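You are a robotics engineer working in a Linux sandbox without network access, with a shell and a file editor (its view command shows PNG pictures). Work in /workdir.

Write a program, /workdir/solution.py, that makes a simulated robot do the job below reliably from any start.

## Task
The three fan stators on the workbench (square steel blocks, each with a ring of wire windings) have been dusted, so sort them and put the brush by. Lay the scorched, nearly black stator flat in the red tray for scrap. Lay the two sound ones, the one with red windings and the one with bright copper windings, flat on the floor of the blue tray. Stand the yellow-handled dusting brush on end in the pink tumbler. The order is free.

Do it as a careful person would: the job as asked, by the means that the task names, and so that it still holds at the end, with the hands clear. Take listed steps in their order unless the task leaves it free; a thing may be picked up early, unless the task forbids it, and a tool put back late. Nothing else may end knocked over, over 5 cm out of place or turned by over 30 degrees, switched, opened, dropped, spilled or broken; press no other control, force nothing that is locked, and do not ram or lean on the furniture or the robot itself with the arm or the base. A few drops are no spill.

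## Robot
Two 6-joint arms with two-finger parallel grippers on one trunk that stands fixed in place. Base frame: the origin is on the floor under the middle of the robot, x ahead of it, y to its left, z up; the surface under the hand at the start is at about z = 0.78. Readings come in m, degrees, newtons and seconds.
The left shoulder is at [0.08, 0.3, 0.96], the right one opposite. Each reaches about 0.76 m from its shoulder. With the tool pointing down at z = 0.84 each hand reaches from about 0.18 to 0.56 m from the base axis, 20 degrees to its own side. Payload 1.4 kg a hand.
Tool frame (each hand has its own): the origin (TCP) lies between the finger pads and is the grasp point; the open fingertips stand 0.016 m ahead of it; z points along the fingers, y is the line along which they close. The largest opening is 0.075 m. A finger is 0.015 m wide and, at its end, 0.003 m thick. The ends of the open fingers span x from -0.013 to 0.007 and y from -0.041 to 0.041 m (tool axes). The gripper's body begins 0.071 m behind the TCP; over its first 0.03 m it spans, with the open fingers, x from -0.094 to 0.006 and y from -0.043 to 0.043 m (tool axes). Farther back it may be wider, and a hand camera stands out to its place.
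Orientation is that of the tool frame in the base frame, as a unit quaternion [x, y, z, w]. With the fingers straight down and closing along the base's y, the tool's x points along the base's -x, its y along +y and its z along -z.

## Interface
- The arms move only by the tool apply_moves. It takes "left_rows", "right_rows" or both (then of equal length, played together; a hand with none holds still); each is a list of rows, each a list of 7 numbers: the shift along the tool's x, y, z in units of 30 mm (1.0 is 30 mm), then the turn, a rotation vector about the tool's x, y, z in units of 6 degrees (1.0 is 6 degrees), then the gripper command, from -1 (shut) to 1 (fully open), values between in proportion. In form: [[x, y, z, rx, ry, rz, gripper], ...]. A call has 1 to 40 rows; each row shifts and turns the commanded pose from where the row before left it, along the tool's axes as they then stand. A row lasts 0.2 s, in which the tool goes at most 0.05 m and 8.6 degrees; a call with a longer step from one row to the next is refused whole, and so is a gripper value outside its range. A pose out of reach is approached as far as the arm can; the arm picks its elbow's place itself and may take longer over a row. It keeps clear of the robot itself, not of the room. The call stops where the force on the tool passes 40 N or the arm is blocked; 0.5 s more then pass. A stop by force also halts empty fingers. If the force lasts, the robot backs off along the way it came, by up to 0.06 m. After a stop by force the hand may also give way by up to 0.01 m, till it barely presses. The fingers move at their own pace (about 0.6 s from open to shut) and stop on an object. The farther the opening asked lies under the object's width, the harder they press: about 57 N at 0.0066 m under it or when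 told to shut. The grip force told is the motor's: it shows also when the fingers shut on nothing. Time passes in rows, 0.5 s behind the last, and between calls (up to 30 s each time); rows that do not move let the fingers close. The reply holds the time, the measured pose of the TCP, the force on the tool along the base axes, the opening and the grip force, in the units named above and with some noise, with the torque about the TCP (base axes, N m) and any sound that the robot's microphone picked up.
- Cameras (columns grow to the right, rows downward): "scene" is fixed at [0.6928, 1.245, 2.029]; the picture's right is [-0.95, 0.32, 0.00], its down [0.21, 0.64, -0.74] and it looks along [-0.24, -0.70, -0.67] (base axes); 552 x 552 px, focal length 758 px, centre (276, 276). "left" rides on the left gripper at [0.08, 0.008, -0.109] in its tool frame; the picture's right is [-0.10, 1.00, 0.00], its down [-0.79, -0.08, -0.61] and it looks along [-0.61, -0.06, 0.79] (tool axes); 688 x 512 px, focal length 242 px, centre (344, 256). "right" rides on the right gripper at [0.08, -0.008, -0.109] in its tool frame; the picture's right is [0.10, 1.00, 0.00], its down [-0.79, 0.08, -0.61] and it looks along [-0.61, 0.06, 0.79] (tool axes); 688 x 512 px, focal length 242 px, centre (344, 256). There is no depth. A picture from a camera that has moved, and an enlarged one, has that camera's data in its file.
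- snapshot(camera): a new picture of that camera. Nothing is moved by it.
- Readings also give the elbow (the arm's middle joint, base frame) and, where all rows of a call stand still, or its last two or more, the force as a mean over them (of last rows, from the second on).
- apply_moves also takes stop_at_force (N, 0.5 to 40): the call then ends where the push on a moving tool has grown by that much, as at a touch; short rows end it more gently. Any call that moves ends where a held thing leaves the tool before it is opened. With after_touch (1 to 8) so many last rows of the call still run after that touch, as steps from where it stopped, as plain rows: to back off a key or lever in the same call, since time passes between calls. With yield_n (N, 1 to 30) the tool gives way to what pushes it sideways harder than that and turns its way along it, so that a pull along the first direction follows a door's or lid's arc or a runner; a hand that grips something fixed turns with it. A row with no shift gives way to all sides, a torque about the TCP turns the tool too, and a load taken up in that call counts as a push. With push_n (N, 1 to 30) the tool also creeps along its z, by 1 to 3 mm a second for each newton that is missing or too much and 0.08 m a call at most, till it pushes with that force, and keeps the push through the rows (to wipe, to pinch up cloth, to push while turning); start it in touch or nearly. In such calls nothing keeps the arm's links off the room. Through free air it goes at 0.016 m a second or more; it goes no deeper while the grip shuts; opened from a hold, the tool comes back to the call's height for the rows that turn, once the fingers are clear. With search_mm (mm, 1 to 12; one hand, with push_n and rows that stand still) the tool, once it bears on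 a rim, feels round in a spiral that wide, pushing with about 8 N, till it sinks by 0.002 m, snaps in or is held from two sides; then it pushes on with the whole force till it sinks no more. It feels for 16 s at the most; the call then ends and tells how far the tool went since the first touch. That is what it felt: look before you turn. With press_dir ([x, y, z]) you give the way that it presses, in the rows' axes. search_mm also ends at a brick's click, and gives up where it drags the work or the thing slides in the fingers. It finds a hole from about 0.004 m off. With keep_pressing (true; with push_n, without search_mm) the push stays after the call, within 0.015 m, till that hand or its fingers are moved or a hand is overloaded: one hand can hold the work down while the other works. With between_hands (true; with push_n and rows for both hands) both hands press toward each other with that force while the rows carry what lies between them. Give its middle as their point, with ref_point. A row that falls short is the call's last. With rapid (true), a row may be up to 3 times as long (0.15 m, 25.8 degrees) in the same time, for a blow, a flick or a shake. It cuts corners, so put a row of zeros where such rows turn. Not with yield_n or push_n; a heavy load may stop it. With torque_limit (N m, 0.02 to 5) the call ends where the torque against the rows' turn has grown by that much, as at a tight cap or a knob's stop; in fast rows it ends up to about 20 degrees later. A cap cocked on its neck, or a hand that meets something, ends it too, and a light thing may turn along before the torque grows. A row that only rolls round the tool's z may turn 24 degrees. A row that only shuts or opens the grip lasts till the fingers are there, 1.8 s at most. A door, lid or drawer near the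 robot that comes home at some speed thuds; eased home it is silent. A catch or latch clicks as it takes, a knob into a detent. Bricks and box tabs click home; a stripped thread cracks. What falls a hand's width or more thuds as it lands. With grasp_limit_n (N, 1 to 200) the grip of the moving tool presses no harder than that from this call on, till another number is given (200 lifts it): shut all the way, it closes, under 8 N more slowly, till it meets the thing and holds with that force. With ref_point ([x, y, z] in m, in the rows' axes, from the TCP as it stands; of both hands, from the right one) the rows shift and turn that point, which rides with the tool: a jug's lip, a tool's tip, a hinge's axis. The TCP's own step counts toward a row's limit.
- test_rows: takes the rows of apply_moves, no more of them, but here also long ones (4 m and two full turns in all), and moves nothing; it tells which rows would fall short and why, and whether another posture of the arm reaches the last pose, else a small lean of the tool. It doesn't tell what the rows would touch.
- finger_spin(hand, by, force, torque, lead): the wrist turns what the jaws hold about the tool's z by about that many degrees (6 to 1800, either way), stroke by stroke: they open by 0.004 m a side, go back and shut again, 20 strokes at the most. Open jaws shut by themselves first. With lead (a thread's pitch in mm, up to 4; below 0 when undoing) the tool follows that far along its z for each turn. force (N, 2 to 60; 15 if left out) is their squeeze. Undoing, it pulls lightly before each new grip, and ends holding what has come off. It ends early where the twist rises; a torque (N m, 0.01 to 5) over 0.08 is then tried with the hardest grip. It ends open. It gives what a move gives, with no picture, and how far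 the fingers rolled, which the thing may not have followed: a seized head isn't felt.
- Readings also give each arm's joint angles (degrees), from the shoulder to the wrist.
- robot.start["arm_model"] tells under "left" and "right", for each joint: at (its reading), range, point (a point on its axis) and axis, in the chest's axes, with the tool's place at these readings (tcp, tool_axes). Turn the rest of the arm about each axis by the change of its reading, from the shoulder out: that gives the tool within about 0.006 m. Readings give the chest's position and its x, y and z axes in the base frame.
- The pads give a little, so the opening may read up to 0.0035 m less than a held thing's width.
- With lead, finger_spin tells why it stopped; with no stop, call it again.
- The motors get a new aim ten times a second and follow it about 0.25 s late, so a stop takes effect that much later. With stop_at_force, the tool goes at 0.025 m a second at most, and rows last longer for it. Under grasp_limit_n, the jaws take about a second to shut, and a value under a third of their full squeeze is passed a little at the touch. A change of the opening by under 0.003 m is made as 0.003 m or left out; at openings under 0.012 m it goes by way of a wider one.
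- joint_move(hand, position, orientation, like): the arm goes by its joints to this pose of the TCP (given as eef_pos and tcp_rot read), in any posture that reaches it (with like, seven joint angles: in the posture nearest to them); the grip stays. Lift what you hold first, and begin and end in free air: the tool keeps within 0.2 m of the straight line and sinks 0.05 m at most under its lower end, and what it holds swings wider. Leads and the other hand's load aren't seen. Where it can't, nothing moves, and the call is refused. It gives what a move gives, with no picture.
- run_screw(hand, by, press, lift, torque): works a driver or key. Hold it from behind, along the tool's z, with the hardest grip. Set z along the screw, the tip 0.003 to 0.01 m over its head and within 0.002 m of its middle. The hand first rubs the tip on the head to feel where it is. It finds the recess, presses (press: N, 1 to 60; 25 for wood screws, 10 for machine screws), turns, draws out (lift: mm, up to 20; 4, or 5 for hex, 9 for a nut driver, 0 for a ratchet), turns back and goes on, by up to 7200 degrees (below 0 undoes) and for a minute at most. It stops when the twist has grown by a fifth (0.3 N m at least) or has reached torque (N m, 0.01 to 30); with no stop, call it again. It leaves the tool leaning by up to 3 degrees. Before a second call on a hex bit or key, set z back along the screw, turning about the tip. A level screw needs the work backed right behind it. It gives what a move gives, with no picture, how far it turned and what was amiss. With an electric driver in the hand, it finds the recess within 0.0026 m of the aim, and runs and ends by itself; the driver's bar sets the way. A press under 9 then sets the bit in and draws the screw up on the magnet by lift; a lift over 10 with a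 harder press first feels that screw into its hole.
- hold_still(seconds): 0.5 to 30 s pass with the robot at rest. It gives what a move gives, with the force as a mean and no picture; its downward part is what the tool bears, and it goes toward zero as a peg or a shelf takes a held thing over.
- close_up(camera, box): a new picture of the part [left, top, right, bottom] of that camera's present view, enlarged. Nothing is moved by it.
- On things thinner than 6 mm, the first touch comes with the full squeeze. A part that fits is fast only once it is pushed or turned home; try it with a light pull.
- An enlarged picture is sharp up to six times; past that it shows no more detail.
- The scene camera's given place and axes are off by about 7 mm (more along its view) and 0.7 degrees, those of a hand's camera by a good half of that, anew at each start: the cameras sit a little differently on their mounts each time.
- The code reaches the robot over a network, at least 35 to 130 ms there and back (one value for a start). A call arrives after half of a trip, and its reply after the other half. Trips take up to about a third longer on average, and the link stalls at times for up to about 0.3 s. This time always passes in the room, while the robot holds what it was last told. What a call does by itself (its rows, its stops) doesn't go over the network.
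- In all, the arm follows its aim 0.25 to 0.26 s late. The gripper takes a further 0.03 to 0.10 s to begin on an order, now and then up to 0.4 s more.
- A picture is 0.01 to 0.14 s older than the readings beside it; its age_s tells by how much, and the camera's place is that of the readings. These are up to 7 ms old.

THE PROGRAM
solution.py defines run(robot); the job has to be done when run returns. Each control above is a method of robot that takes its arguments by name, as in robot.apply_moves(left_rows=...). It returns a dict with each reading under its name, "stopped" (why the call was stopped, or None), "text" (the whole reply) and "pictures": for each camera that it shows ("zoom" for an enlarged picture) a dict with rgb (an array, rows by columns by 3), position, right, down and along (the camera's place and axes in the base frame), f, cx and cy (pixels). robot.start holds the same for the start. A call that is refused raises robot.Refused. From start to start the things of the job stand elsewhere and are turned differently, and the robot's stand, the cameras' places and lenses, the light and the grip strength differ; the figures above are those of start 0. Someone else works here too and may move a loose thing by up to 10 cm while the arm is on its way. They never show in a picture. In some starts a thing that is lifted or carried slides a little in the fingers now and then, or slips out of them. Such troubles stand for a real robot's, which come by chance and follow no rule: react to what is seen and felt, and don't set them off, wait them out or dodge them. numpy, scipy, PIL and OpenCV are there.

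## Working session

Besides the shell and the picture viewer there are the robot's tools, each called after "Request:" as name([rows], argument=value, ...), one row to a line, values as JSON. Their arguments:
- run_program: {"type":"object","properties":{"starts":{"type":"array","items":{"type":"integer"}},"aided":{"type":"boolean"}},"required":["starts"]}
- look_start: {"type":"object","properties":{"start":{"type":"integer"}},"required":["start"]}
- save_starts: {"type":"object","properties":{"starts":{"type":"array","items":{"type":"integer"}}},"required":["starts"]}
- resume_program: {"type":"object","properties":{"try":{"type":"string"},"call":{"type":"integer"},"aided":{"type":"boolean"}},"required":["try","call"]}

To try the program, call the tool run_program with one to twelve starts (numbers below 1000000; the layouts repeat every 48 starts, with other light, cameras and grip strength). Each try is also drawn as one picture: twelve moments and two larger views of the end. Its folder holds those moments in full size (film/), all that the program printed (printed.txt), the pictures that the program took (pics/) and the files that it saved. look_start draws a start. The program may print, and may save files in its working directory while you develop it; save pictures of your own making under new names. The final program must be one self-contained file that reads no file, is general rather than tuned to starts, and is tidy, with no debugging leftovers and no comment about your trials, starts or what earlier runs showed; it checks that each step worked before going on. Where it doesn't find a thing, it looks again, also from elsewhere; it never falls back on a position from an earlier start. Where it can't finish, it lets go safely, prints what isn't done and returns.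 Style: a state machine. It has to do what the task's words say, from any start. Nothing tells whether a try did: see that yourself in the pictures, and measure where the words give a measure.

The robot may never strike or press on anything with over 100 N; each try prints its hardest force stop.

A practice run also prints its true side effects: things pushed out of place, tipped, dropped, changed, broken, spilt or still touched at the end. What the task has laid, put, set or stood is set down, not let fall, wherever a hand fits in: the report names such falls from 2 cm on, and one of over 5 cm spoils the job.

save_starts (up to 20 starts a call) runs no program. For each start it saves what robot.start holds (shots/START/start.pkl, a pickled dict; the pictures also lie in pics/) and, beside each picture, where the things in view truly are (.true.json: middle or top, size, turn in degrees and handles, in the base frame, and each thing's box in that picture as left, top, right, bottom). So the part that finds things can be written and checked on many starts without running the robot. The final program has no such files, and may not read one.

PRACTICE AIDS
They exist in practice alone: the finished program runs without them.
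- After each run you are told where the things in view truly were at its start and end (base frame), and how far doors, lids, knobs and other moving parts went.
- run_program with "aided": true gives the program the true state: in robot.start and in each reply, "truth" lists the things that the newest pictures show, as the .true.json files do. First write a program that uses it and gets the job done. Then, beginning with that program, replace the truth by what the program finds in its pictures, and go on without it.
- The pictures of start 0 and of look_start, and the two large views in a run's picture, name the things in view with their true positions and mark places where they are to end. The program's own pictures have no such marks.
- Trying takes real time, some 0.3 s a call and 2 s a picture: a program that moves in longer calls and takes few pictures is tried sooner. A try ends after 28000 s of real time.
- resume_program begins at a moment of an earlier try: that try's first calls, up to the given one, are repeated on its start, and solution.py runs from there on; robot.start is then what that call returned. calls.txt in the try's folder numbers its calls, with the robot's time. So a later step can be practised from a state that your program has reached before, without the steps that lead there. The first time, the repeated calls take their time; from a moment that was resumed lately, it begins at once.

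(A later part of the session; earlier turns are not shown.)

Request:
run_program(starts=[5128,5129,5130,5131,5132,5133,5134,5135,5136,5137,5138,5139])

```text
start 5128: the program ran to its end; ended at 211 s after 187 calls; force stops 0; side effects: none; picture: runs/074_start5128/film.png
truly, at the start (base frame, m): scorched fan stator middle [0.337, 0.109, 0.802], turned -10.0 degrees; red tray top [0.397, 0.251, 0.783], turned -97.0 degrees; red fan stator middle [0.561, -0.154, 0.799], turned 113.0 degrees; blue tray top [0.379, -0.329, 0.783], turned -106.0 degrees; copper fan stator middle [0.491, 0.03, 0.804], turned 89.0 degrees; yellow dusting brush middle [0.416, -0.072, 0.785], turned -175.0 degrees; pink tumbler middle [0.586, 0.117, 0.829], turned -121.0 degrees; blue tray middle [0.379, -0.329, 0.794], turned -106.0 degrees; red tray middle [0.397, 0.251, 0.805], turned -97.0 degrees; stator bolt middle [0.567, 0.35, 0.783], turned -130.0 degrees; fan rotor middle [0.617, 0.251, 0.796], turned -70.0 degrees; fan regulator board middle [0.63, -0.375, 0.788], turned -86.0 degrees; stator bolt middle [0.635, 0.383, 0.783], turned -60.0 degrees; fan capacitor middle [0.6, 0.54, 0.787], turned -30.0 degrees; hank of copper wire middle [0.765, -0.145, 0.786], turned -80.0 degrees; lead of the bench iron middle [0.775, -0.449, 0.786]
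truly, at the end (base frame, m): scorched fan stator middle [0.392, 0.249, 0.805], turned -6.0 degrees; red tray top [0.397, 0.251, 0.783], turned -97.0 degrees; red fan stator middle [0.384, -0.296, 0.802], turned 164.0 degrees; blue tray top [0.379, -0.329, 0.783], turned -106.0 degrees; copper fan stator middle [0.366, -0.384, 0.806], turned -16.0 degrees; yellow dusting brush middle [0.583, 0.103, 0.859], turned -74.0 degrees; pink tumbler middle [0.587, 0.116, 0.829], turned -121.0 degrees; blue tray middle [0.379, -0.329, 0.794], turned -106.0 degrees
truly, parts that move: test key slides from 0 (shut) to 2 (open) mm: -0 at the start, -0 to -0 on the way, -0 at the end; bench scale tare button slides from 0 (shut) to 2 (open) mm: -0 at the start, -0 to -0 on the way, -0 at the end; tester power key slides from 0 (shut) to 2 (open) mm: -0 at the start, -0 to -0 on the way, -0 at the end
All done.

start 5129: the program ran to its end; ended at 277 s after 262 calls; force stops 0; side effects: none; picture: runs/074_start5129/film.png
truly, at the start (base frame, m): scorched fan stator middle [0.396, 0.094, 0.802], turned 58.0 degrees; red tray top [0.446, 0.358, 0.783], turned 32.0 degrees; red fan stator middle [0.665, -0.194, 0.799], turned 113.0 degrees; blue tray top [0.431, -0.37, 0.783], turned 16.0 degrees; copper fan stator middle [0.628, 0.032, 0.804], turned 61.0 degrees; yellow dusting brush middle [0.505, -0.056, 0.785], turned 8.0 degrees; pink tumbler middle [0.623, 0.136, 0.829], turned 112.0 degrees; red tray middle [0.446, 0.358, 0.805], turned 32.0 degrees; blue tray middle [0.431, -0.37, 0.794], turned 16.0 degrees; stator bolt middle [0.617, 0.35, 0.783], turned -130.0 degrees; fan rotor middle [0.667, 0.251, 0.796], turned -70.0 degrees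; fan regulator board middle [0.68, -0.375, 0.788], turned -86.0 degrees; stator bolt middle [0.685, 0.383, 0.783], turned -60.0 degrees; fan capacitor middle [0.65, 0.54, 0.787], turned -30.0 degrees
truly, at the end (base frame, m): scorched fan stator middle [0.446, 0.36, 0.805], turned 32.0 degrees; red tray top [0.446, 0.358, 0.783], turned 32.0 degrees; red fan stator middle [0.397, -0.38, 0.802], turned 105.0 degrees; blue tray top [0.432, -0.37, 0.783], turned 16.0 degrees; copper fan stator middle [0.475, -0.369, 0.806], turned 23.0 degrees; yellow dusting brush middle [0.614, 0.128, 0.858], turned -153.0 degrees; pink tumbler middle [0.623, 0.136, 0.829], turned 113.0 degrees; blue tray middle [0.432, -0.37, 0.794], turned 16.0 degrees; red tray middle [0.446, 0.358, 0.805], turned 32.0 degrees
truly, parts that move: test key slides from 0 (shut) to 2 (open) mm: -0 at the start, -0 to -0 on the way, -0 at the end; tester power key slides from 0 (shut) to 2 (open) mm: -0 at the start, -0 to -0 on the way, -0 at the end; station power key slides from 0 (shut) to 2 (open) mm: -0 at the start, -0 to -0 on the way, -0 at the end; bench scale tare button slides from 0 (shut) to 2 (open) mm: -0 at the start, -0 to -0 on the way, -0 at the end
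All done.

start 5130: the program ran to its end; ended at 228 s after 216 calls; force stops 0; side effects: none; picture: runs/074_start5130/film.png
truly, at the start (base frame, m): scorched fan stator middle [0.398, 0.004, 0.802], turned 37.0 degrees; red tray top [0.452, 0.283, 0.783], turned 127.0 degrees; red fan stator middle [0.604, -0.205, 0.799], turned -118.0 degrees; blue tray top [0.431, -0.366, 0.783], turned -82.0 degrees; copper fan stator middle [0.621, -0.093, 0.804], turned -84.0 degrees; yellow dusting brush middle [0.44, -0.144, 0.785], turned 34.0 degrees; pink tumbler middle [0.659, 0.065, 0.829], turned -142.0 degrees; red tray middle [0.452, 0.283, 0.805], turned 127.0 degrees; blue tray middle [0.431, -0.366, 0.794], turned -82.0 degrees; stator bolt middle [0.617, 0.3, 0.783], turned -130.0 degrees; fan rotor middle [0.667, 0.201, 0.796], turned -70.0 degrees; stator bolt middle [0.663, 0.397, 0.783], turned 20.0 degrees; stator bolt middle [0.685, 0.333, 0.783], turned -60.0 degrees; fan regulator board middle [0.68, -0.425, 0.788], turned -86.0 degrees; fan capacitor middle [0.65, 0.49, 0.787], turned -30.0 degrees; hank of copper wire middle [0.815, -0.195, 0.786], turned -80.0 degrees
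truly, at the end (base frame, m): scorched fan stator middle [0.457, 0.28, 0.805], turned 127.0 degrees; red tray top [0.452, 0.283, 0.783], turned 127.0 degrees; red fan stator middle [0.425, -0.322, 0.802], turned -171.0 degrees; blue tray top [0.431, -0.366, 0.783], turned -82.0 degrees; copper fan stator middle [0.432, -0.406, 0.806], turned -169.0 degrees; yellow dusting brush middle [0.673, 0.072, 0.859], turned 59.0 degrees; pink tumbler middle [0.661, 0.066, 0.829], turned -142.0 degrees; blue tray middle [0.431, -0.366, 0.794], turned -82.0 degrees
truly, parts that move: test key slides from 0 (shut) to 2 (open) mm: -0 at the start, -0 to -0 on the way, -0 at the end; tester power key slides from 0 (shut) to 2 (open) mm: -0 at the start, -0 to -0 on the way, -0 at the end; bench scale tare button slides from 0 (shut) to 2 (open) mm: -0 at the start, -0 to -0 on the way, -0 at the end; bottom right small parts cabinet drawer slides from 0 (shut) to 125 (open) mm: 0 at the start, 0 to 0 on the way, 0 at the end; station power key slides from 0 (shut) to 2 (open) mm: -0 at the start, -0 to -0 on the way, -0 at the end
All done.

start 5131: the program ran to its end; ended at 200 s after 192 calls; force stops 0; side effects: none; picture: runs/074_start5131/film.png
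truly, at the start (base frame, m): scorched fan stator middle [0.375, 0.017, 0.802], turned -170.0 degrees; red tray top [0.423, 0.296, 0.783], turned 69.0 degrees; red fan stator middle [0.617, -0.241, 0.799], turned -85.0 degrees; blue tray top [0.402, -0.286, 0.783], turned -133.0 degrees; copper fan stator middle [0.626, -0.032, 0.804], turned 10.0 degrees; yellow dusting brush middle [0.49, -0.087, 0.785], turned -154.0 degrees; pink tumbler middle [0.477, 0.04, 0.829], turned -73.0 degrees; red tray middle [0.423, 0.296, 0.805], turned 69.0 degrees; blue tray middle [0.402, -0.286, 0.794], turned -133.0 degrees; stator bolt middle [0.567, 0.3, 0.783], turned -130.0 degrees; fan rotor middle [0.617, 0.201, 0.796], turned -70.0 degrees; stator bolt middle [0.635, 0.333, 0.783], turned -60.0 degrees; fan regulator board middle [0.63, -0.425, 0.788], turned -86.0 degrees; hank of copper wire middle [0.765, -0.195, 0.786], turned -80.0 degrees; hank of burnt wire middle [0.795, -0.275, 0.786], turned -80.0 degrees; lead of the bench iron middle [0.775, -0.499, 0.786]
truly, at the end (base frame, m): scorched fan stator middle [0.425, 0.295, 0.805], turned -155.0 degrees; red tray top [0.423, 0.296, 0.783], turned 69.0 degrees; red fan stator middle [0.431, -0.256, 0.802], turned -42.0 degrees; blue tray top [0.402, -0.286, 0.783], turned -133.0 degrees; copper fan stator middle [0.377, -0.317, 0.806], turned 47.0 degrees; yellow dusting brush middle [0.486, 0.056, 0.862], turned 63.0 degrees; pink tumbler middle [0.477, 0.04, 0.829], turned -73.0 degrees; red tray middle [0.423, 0.296, 0.805], turned 69.0 degrees; blue tray middle [0.402, -0.286, 0.794], turned -133.0 degrees
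truly, parts that move: test key slides from 0 (shut) to 2 (open) mm: -0 at the start, -0 to -0 on the way, -0 at the end; tester power key slides from 0 (shut) to 2 (open) mm: -0 at the start, -0 to -0 on the way, -0 at the end; bench scale tare button slides from 0 (shut) to 2 (open) mm: -0 at the start, -0 to -0 on the way, -0 at the end
All done.

start 5132: the program ran to its end; ended at 268 s after 224 calls; force stops 0; side effects: none; picture: runs/074_start5132/film.png
truly, at the start (base frame, m): scorched fan stator middle [0.433, 0.161, 0.802], turned 15.0 degrees; red tray top [0.403, 0.341, 0.783], turned -18.0 degrees; red fan stator middle [0.626, -0.16, 0.799], turned -152.0 degrees; blue tray top [0.458, -0.343, 0.783], turned -121.0 degrees; copper fan stator middle [0.633, 0.019, 0.804], turned 114.0 degrees; yellow dusting brush middle [0.396, -0.057, 0.785], turned 63.0 degrees; pink tumbler middle [0.533, 0.062, 0.829], turned -154.0 degrees; red tray middle [0.403, 0.341, 0.805], turned -18.0 degrees; blue tray middle [0.458, -0.343, 0.794], turned -121.0 degrees; stator bolt middle [0.567, 0.35, 0.783], turned -130.0 degrees; fan rotor middle [0.617, 0.251, 0.796], turned -70.0 degrees; fan regulator board middle [0.63, -0.375, 0.788], turned -86.0 degrees; stator bolt middle [0.635, 0.383, 0.783], turned -60.0 degrees; stator bolt middle [0.613, 0.447, 0.783], turned 20.0 degrees; fan capacitor middle [0.6, 0.54, 0.787], turned -30.0 degrees; hank of copper wire middle [0.765, -0.145, 0.786], turned -80.0 degrees
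truly, at the end (base frame, m): scorched fan stator middle [0.398, 0.344, 0.805], turned 28.0 degrees; red tray top [0.403, 0.341, 0.783], turned -18.0 degrees; red fan stator middle [0.481, -0.31, 0.802], turned -120.0 degrees; blue tray top [0.458, -0.343, 0.783], turned -121.0 degrees; copper fan stator middle [0.438, -0.375, 0.806], turned 147.0 degrees; yellow dusting brush middle [0.52, 0.057, 0.863], turned -164.0 degrees; pink tumbler middle [0.533, 0.062, 0.829], turned -154.0 degrees; red tray middle [0.403, 0.341, 0.805], turned -18.0 degrees; blue tray middle [0.458, -0.343, 0.794], turned -121.0 degrees
truly, parts that move: test key slides from 0 (shut) to 2 (open) mm: -0 at the start, -0 to -0 on the way, -0 at the end; bench scale tare button slides from 0 (shut) to 2 (open) mm: -0 at the start, -0 to -0 on the way, -0 at the end; tester power key slides from 0 (shut) to 2 (open) mm: -0 at the start, -0 to -0 on the way, -0 at the end
All done.

start 5133: the program ran to its end; ended at 270 s after 225 calls; force stops 0; side effects: none; picture: runs/074_start5133/film.png
truly, at the start (base frame, m): scorched fan stator middle [0.325, 0.069, 0.802], turned -93.0 degrees; red tray top [0.48, 0.228, 0.783], turned 12.0 degrees; red fan stator middle [0.601, -0.207, 0.799], turned -36.0 degrees; blue tray top [0.457, -0.354, 0.783], turned -93.0 degrees; copper fan stator middle [0.568, -0.018, 0.804], turned -180.0 degrees; yellow dusting brush middle [0.382, -0.046, 0.785], turned -158.0 degrees; pink tumbler middle [0.538, 0.077, 0.829], turned 67.0 degrees; blue tray middle [0.457, -0.354, 0.794], turned -93.0 degrees; red tray middle [0.48, 0.228, 0.805], turned 12.0 degrees; stator bolt middle [0.567, 0.35, 0.783], turned -130.0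 degrees; fan rotor middle [0.617, 0.251, 0.796], turned -70.0 degrees; fan regulator board middle [0.63, -0.375, 0.788], turned -86.0 degrees; stator bolt middle [0.635, 0.383, 0.783], turned -60.0 degrees; fan capacitor middle [0.6, 0.54, 0.787], turned -30.0 degrees; hank of copper wire middle [0.765, -0.145, 0.786], turned -80.0 degrees; hank of burnt wire middle [0.795, -0.225, 0.786], turned -80.0 degrees
truly, at the end (base frame, m): scorched fan stator middle [0.482, 0.228, 0.805], turned -79.0 degrees; red tray top [0.48, 0.228, 0.783], turned 12.0 degrees; red fan stator middle [0.455, -0.318, 0.802], turned -4.0 degrees; copper fan stator middle [0.456, -0.391, 0.806], turned 91.0 degrees; yellow dusting brush middle [0.529, 0.071, 0.858], turned -179.0 degrees; pink tumbler middle [0.54, 0.075, 0.829], turned 67.0 degrees; blue tray middle [0.457, -0.354, 0.794], turned -93.0 degrees
truly, parts that move: test key slides from 0 (shut) to 2 (open) mm: -0 at the start, -0 to -0 on the way, -0 at the end; bench scale tare button slides from 0 (shut) to 2 (open) mm: -0 at the start, -0 to -0 on the way, -0 at the end; tester power key slides from 0 (shut) to 2 (open) mm: -0 at the start, -0 to -0 on the way, -0 at the end
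All done.

start 5134: the program ran to its end; ended at 247 s after 227 calls; force stops 0; side effects: none; picture: runs/074_start5134/film.png
truly, at the start (base frame, m): scorched fan stator middle [0.385, 0.133, 0.802], turned 178.0 degrees; red tray top [0.448, 0.33, 0.783], turned 141.0 degrees; red fan stator middle [0.558, -0.118, 0.799], turned -149.0 degrees; blue tray top [0.478, -0.31, 0.783], turned -81.0 degrees; copper fan stator middle [0.639, 0.073, 0.804], turned 179.0 degrees; yellow dusting brush middle [0.455, -0.003, 0.785], turned -69.0 degrees; pink tumbler middle [0.507, 0.138, 0.829], turned -54.0 degrees; red tray middle [0.448, 0.33, 0.805], turned 141.0 degrees; blue tray middle [0.478, -0.31, 0.794], turned -81.0 degrees; fan rotor middle [0.667, 0.301, 0.796], turned -70.0 degrees; fan regulator board middle [0.68, -0.325, 0.788], turned -86.0 degrees; fan capacitor middle [0.65, 0.59, 0.787], turned -30.0 degrees
truly, at the end (base frame, m): scorched fan stator middle [0.445, 0.327, 0.805], turned -173.0 degrees; red tray top [0.448, 0.33, 0.783], turned 141.0 degrees; red fan stator middle [0.484, -0.351, 0.802], turned 100.0 degrees; copper fan stator middle [0.467, -0.269, 0.806], turned 99.0 degrees; yellow dusting brush middle [0.494, 0.13, 0.862], turned -140.0 degrees; pink tumbler middle [0.509, 0.14, 0.829], turned -54.0 degrees; red tray middle [0.448, 0.33, 0.805], turned 141.0 degrees
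truly, parts that move: test key slides from 0 (shut) to 2 (open) mm: -0 at the start, -0 to -0 on the way, -0 at the end; tester power key slides from 0 (shut) to 2 (open) mm: -0 at the start, -0 to -0 on the way, -0 at the end; bench scale tare button slides from 0 (shut) to 2 (open) mm: -0 at the start, -0 to -0 on the way, -0 at the end
All done.

start 5135: the program ran to its end; ended at 205 s after 183 calls; force stops 0; side effects: none; picture: runs/074_start5135/film.png
truly, at the start (base frame, m): scorched fan stator middle [0.342, 0.044, 0.802], turned 1.0 degrees; red tray top [0.441, 0.261, 0.783], turned 48.0 degrees; red fan stator middle [0.599, -0.134, 0.799], turned 116.0 degrees; blue tray top [0.464, -0.309, 0.783], turned 15.0 degrees; copper fan stator middle [0.534, -0.046, 0.804], turned -98.0 degrees; yellow dusting brush middle [0.363, -0.06, 0.785], turned 7.0 degrees; pink tumbler middle [0.59, 0.102, 0.829], turned 23.0 degrees; red tray middle [0.441, 0.261, 0.805], turned 48.0 degrees; blue tray middle [0.464, -0.309, 0.794], turned 15.0 degrees; stator bolt middle [0.567, 0.35, 0.783], turned -130.0 degrees; fan rotor middle [0.617, 0.251, 0.796], turned -70.0 degrees; fan regulator board middle [0.63, -0.375, 0.788], turned -86.0 degrees; stator bolt middle [0.635, 0.383, 0.783], turned -60.0 degrees; stator bolt middle [0.613, 0.447, 0.783], turned 20.0 degrees; stator bolt middle [0.649, 0.475, 0.783], turned -15.0 degrees; fan capacitor middle [0.6, 0.54, 0.787], turned -30.0 degrees
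truly, at the end (base frame, m): scorched fan stator middle [0.444, 0.262, 0.805], turned 48.0 degrees; red tray top [0.441, 0.261, 0.783], turned 48.0 degrees; red fan stator middle [0.426, -0.319, 0.802], turned 104.0 degrees; blue tray top [0.464, -0.309, 0.783], turned 15.0 degrees; copper fan stator middle [0.505, -0.297, 0.806], turned -74.0 degrees; yellow dusting brush middle [0.578, 0.094, 0.859], turned 180.0 degrees; pink tumbler middle [0.59, 0.102, 0.829], turned 23.0 degrees
truly, parts that move: test key slides from 0 (shut) to 2 (open) mm: -0 at the start, -0 to -0 on the way, -0 at the end; tester power key slides from 0 (shut) to 2 (open) mm: -0 at the start, -0 to -0 on the way, -0 at the end; bench scale tare button slides from 0 (shut) to 2 (open) mm: -0 at the start, -0 to -0 on the way, -0 at the end
All done.

start 5136: the program ran to its end; ended at 211 s after 191 calls; force stops 0; side effects: none; picture: runs/074_start5136/film.png
truly, at the start (base frame, m): scorched fan stator middle [0.282, 0.1, 0.802], turned 95.0 degrees; red tray top [0.392, 0.32, 0.783], turned -19.0 degrees; red fan stator middle [0.474, -0.136, 0.799], turned 117.0 degrees; blue tray top [0.333, -0.278, 0.783], turned -178.0 degrees; copper fan stator middle [0.516, -0.028, 0.804], turned -141.0 degrees; yellow dusting brush middle [0.388, -0.1, 0.785], turned -86.0 degrees; pink tumbler middle [0.496, 0.123, 0.829], turned -73.0 degrees; red tray middle [0.392, 0.32, 0.805], turned -19.0 degrees; blue tray middle [0.333, -0.278, 0.794], turned -178.0 degrees; stator bolt middle [0.517, 0.35, 0.783], turned -130.0 degrees; fan rotor middle [0.567, 0.251, 0.796], turned -70.0 degrees; fan regulator board middle [0.58, -0.375, 0.788], turned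 -86.0 degrees; fan capacitor middle [0.55, 0.54, 0.787], turned -30.0 degrees; hank of copper wire middle [0.715, -0.145, 0.786], turned -80.0 degrees; hank of burnt wire middle [0.745, -0.225, 0.786], turned -80.0 degrees; lead of the bench iron middle [0.725, -0.449, 0.786]
truly, at the end (base frame, m): scorched fan stator middle [0.398, 0.323, 0.805], turned 161.0 degrees; red tray top [0.392, 0.32, 0.783], turned -20.0 degrees; red fan stator middle [0.386, -0.275, 0.802], turned -178.0 degrees; blue tray top [0.333, -0.278, 0.783], turned -178.0 degrees; copper fan stator middle [0.3, -0.278, 0.806], turned -178.0 degrees; yellow dusting brush middle [0.509, 0.136, 0.862], turned 50.0 degrees; pink tumbler middle [0.496, 0.123, 0.829], turned -73.0 degrees; red tray middle [0.392, 0.32, 0.805], turned -20.0 degrees; blue tray middle [0.333, -0.278, 0.794], turned -178.0 degrees
truly, parts that move: bench scale tare button slides from 0 (shut) to 2 (open) mm: -0 at the start, -0 to -0 on the way, -0 at the end; test key slides from 0 (shut) to 2 (open) mm: -0 at the start, -0 to -0 on the way, -0 at the end; tester power key slides from 0 (shut) to 2 (open) mm: -0 at the start, -0 to -0 on the way, -0 at the end
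All done.

start 5137: the program ran to its end; ended at 204 s after 183 calls; force stops 0; side effects: none; picture: runs/074_start5137/film.png
truly, at the start (base frame, m): scorched fan stator middle [0.337, 0.067, 0.802], turned -135.0 degrees; red tray top [0.388, 0.266, 0.783], turned -66.0 degrees; red fan stator middle [0.541, -0.166, 0.799], turned -50.0 degrees; blue tray top [0.348, -0.242, 0.783], turned 100.0 degrees; copper fan stator middle [0.572, 0.017, 0.804], turned 103.0 degrees; yellow dusting brush middle [0.328, -0.06, 0.785], turned 0.0 degrees; pink tumbler middle [0.553, 0.134, 0.829], turned 103.0 degrees; red tray middle [0.388, 0.266, 0.805], turned -66.0 degrees; blue tray middle [0.348, -0.242, 0.794], turned 100.0 degrees; stator bolt middle [0.517, 0.35, 0.783], turned -130.0 degrees; fan rotor middle [0.567, 0.251, 0.796], turned -70.0 degrees; fan regulator board middle [0.58, -0.375, 0.788], turned -86.0 degrees; stator bolt middle [0.585, 0.383, 0.783], turned -60.0 degrees; stator bolt middle [0.563, 0.447, 0.783], turned 20.0 degrees; stator bolt middle [0.599, 0.475, 0.783], turned -15.0 degrees; fan capacitor middle [0.55, 0.54, 0.787], turned -30.0 degrees
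truly, at the end (base frame, m): scorched fan stator middle [0.392, 0.269, 0.805], turned -157.0 degrees; red tray top [0.388, 0.266, 0.783], turned -66.0 degrees; red fan stator middle [0.345, -0.204, 0.802], turned 11.0 degrees; blue tray top [0.348, -0.242, 0.783], turned 100.0 degrees; copper fan stator middle [0.357, -0.28, 0.806], turned 11.0 degrees; yellow dusting brush middle [0.543, 0.132, 0.858], turned -159.0 degrees; pink tumbler middle [0.554, 0.135, 0.829], turned 103.0 degrees; blue tray middle [0.348, -0.242, 0.794], turned 100.0 degrees; red tray middle [0.388, 0.266, 0.805], turned -66.0 degrees
truly, parts that move: bench scale tare button slides from 0 (shut) to 2 (open) mm: -0 at the start, -0 to -0 on the way, -0 at the end; test key slides from 0 (shut) to 2 (open) mm: -0 at the start, -0 to -0 on the way, -0 at the end; tester power key slides from 0 (shut) to 2 (open) mm: -0 at the start, -0 to -0 on the way, -0 at the end
All done.

start 5138: the program ran to its end; ended at 267 s after 229 calls; force stops 0; side effects: none; picture: runs/074_start5138/film.png
truly, at the start (base frame, m): scorched fan stator middle [0.348, -0.047, 0.802], turned -64.0 degrees; red tray top [0.387, 0.26, 0.783], turned 34.0 degrees; red fan stator middle [0.627, -0.253, 0.799], turned 136.0 degrees; blue tray top [0.385, -0.352, 0.783], turned 170.0 degrees; copper fan stator middle [0.614, -0.136, 0.804], turned 113.0 degrees; yellow dusting brush middle [0.386, -0.167, 0.785], turned 10.0 degrees; pink tumbler middle [0.491, -0.035, 0.829], turned -114.0 degrees; red tray middle [0.387, 0.26, 0.805], turned 34.0 degrees; blue tray middle [0.385, -0.352, 0.794], turned 170.0 degrees; stator bolt middle [0.567, 0.3, 0.783], turned -130.0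 degrees; fan rotor middle [0.617, 0.201, 0.796], turned -70.0 degrees; stator bolt middle [0.613, 0.397, 0.783], turned 20.0 degrees; stator bolt middle [0.635, 0.333, 0.783], turned -60.0 degrees; fan regulator board middle [0.63, -0.425, 0.788], turned -86.0 degrees; fan capacitor middle [0.6, 0.49, 0.787], turned -30.0 degrees; hank of copper wire middle [0.765, -0.195, 0.786], turned -80.0 degrees
truly, at the end (base frame, m): scorched fan stator middle [0.388, 0.262, 0.805], turned 32.0 degrees; red tray top [0.387, 0.26, 0.783], turned 33.0 degrees; red fan stator middle [0.346, -0.347, 0.802], turned 170.0 degrees; blue tray top [0.385, -0.352, 0.783], turned 170.0 degrees; copper fan stator middle [0.421, -0.362, 0.806], turned 79.0 degrees; yellow dusting brush middle [0.48, -0.036, 0.858], turned 168.0 degrees; pink tumbler middle [0.492, -0.034, 0.829], turned -114.0 degrees; blue tray middle [0.385, -0.352, 0.794], turned 170.0 degrees; red tray middle [0.387, 0.26, 0.805], turned 33.0 degrees
truly, parts that move: bench scale tare button slides from 0 (shut) to 2 (open) mm: -0 at the start, -0 to -0 on the way, -0 at the end; test key slides from 0 (shut) to 2 (open) mm: -0 at the start, -0 to -0 on the way, -0 at the end; tester power key slides from 0 (shut) to 2 (open) mm: -0 at the start, -0 to -0 on the way, -0 at the end; station power key slides from 0 (shut) to 2 (open) mm: -0 at the start, -0 to -0 on the way, -0 at the end
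Stopped in CARRY: Stopped('stopped in row 1 (right hand): the held thing left the tool; the commanded pose is now the measured one')
Stopped in LIFT: Stopped('stopped in row 8 (right hand): the held thing left the tool; the commanded pose is now the measured one')
All done.

start 5139: the program ran to its end; ended at 211 s after 187 calls; force stops 0; side effects: none; picture: runs/074_start5139/film.png
truly, at the start (base frame, m): scorched fan stator middle [0.417, 0.078, 0.802], turned 105.0 degrees; red tray top [0.484, 0.355, 0.783], turned -98.0 degrees; red fan stator middle [0.604, -0.202, 0.799], turned 144.0 degrees; blue tray top [0.417, -0.231, 0.783], turned -84.0 degrees; copper fan stator middle [0.571, -0.098, 0.804], turned -13.0 degrees; yellow dusting brush middle [0.495, 0.032, 0.785], turned -84.0 degrees; pink tumbler middle [0.603, 0.046, 0.829], turned 11.0 degrees; blue tray middle [0.417, -0.231, 0.794], turned -84.0 degrees; red tray middle [0.484, 0.355, 0.805], turned -98.0 degrees; stator bolt middle [0.617, 0.35, 0.783], turned -130.0 degrees; fan rotor middle [0.667, 0.251, 0.796], turned -70.0 degrees; fan regulator board middle [0.68, -0.375, 0.788], turned -86.0 degrees; fan capacitor middle [0.65, 0.54, 0.787], turned -30.0 degrees
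truly, at the end (base frame, m): scorched fan stator middle [0.483, 0.356, 0.805], turned 172.0 degrees; red tray top [0.484, 0.355, 0.783], turned -98.0 degrees; red fan stator middle [0.412, -0.192, 0.802], turned -175.0 degrees; blue tray top [0.417, -0.231, 0.783], turned -84.0 degrees; copper fan stator middle [0.417, -0.268, 0.806], turned -83.0 degrees; yellow dusting brush middle [0.596, 0.042, 0.858], turned -160.0 degrees; pink tumbler middle [0.606, 0.048, 0.829], turned 11.0 degrees
truly, parts that move: test key slides from 0 (shut) to 2 (open) mm: -0 at the start, -0 to -0 on the way, -0 at the end; tester power key slides from 0 (shut) to 2 (open) mm: -0 at the start, -0 to -0 on the way, -0 at the end; bench scale tare button slides from 0 (shut) to 2 (open) mm: -0 at the start, -0 to -0 on the way, -0 at the end
All done.
```

```bash
cd /workdir; cp solution.py dev/final_v6.py.txt
```

```text
(no output)
```

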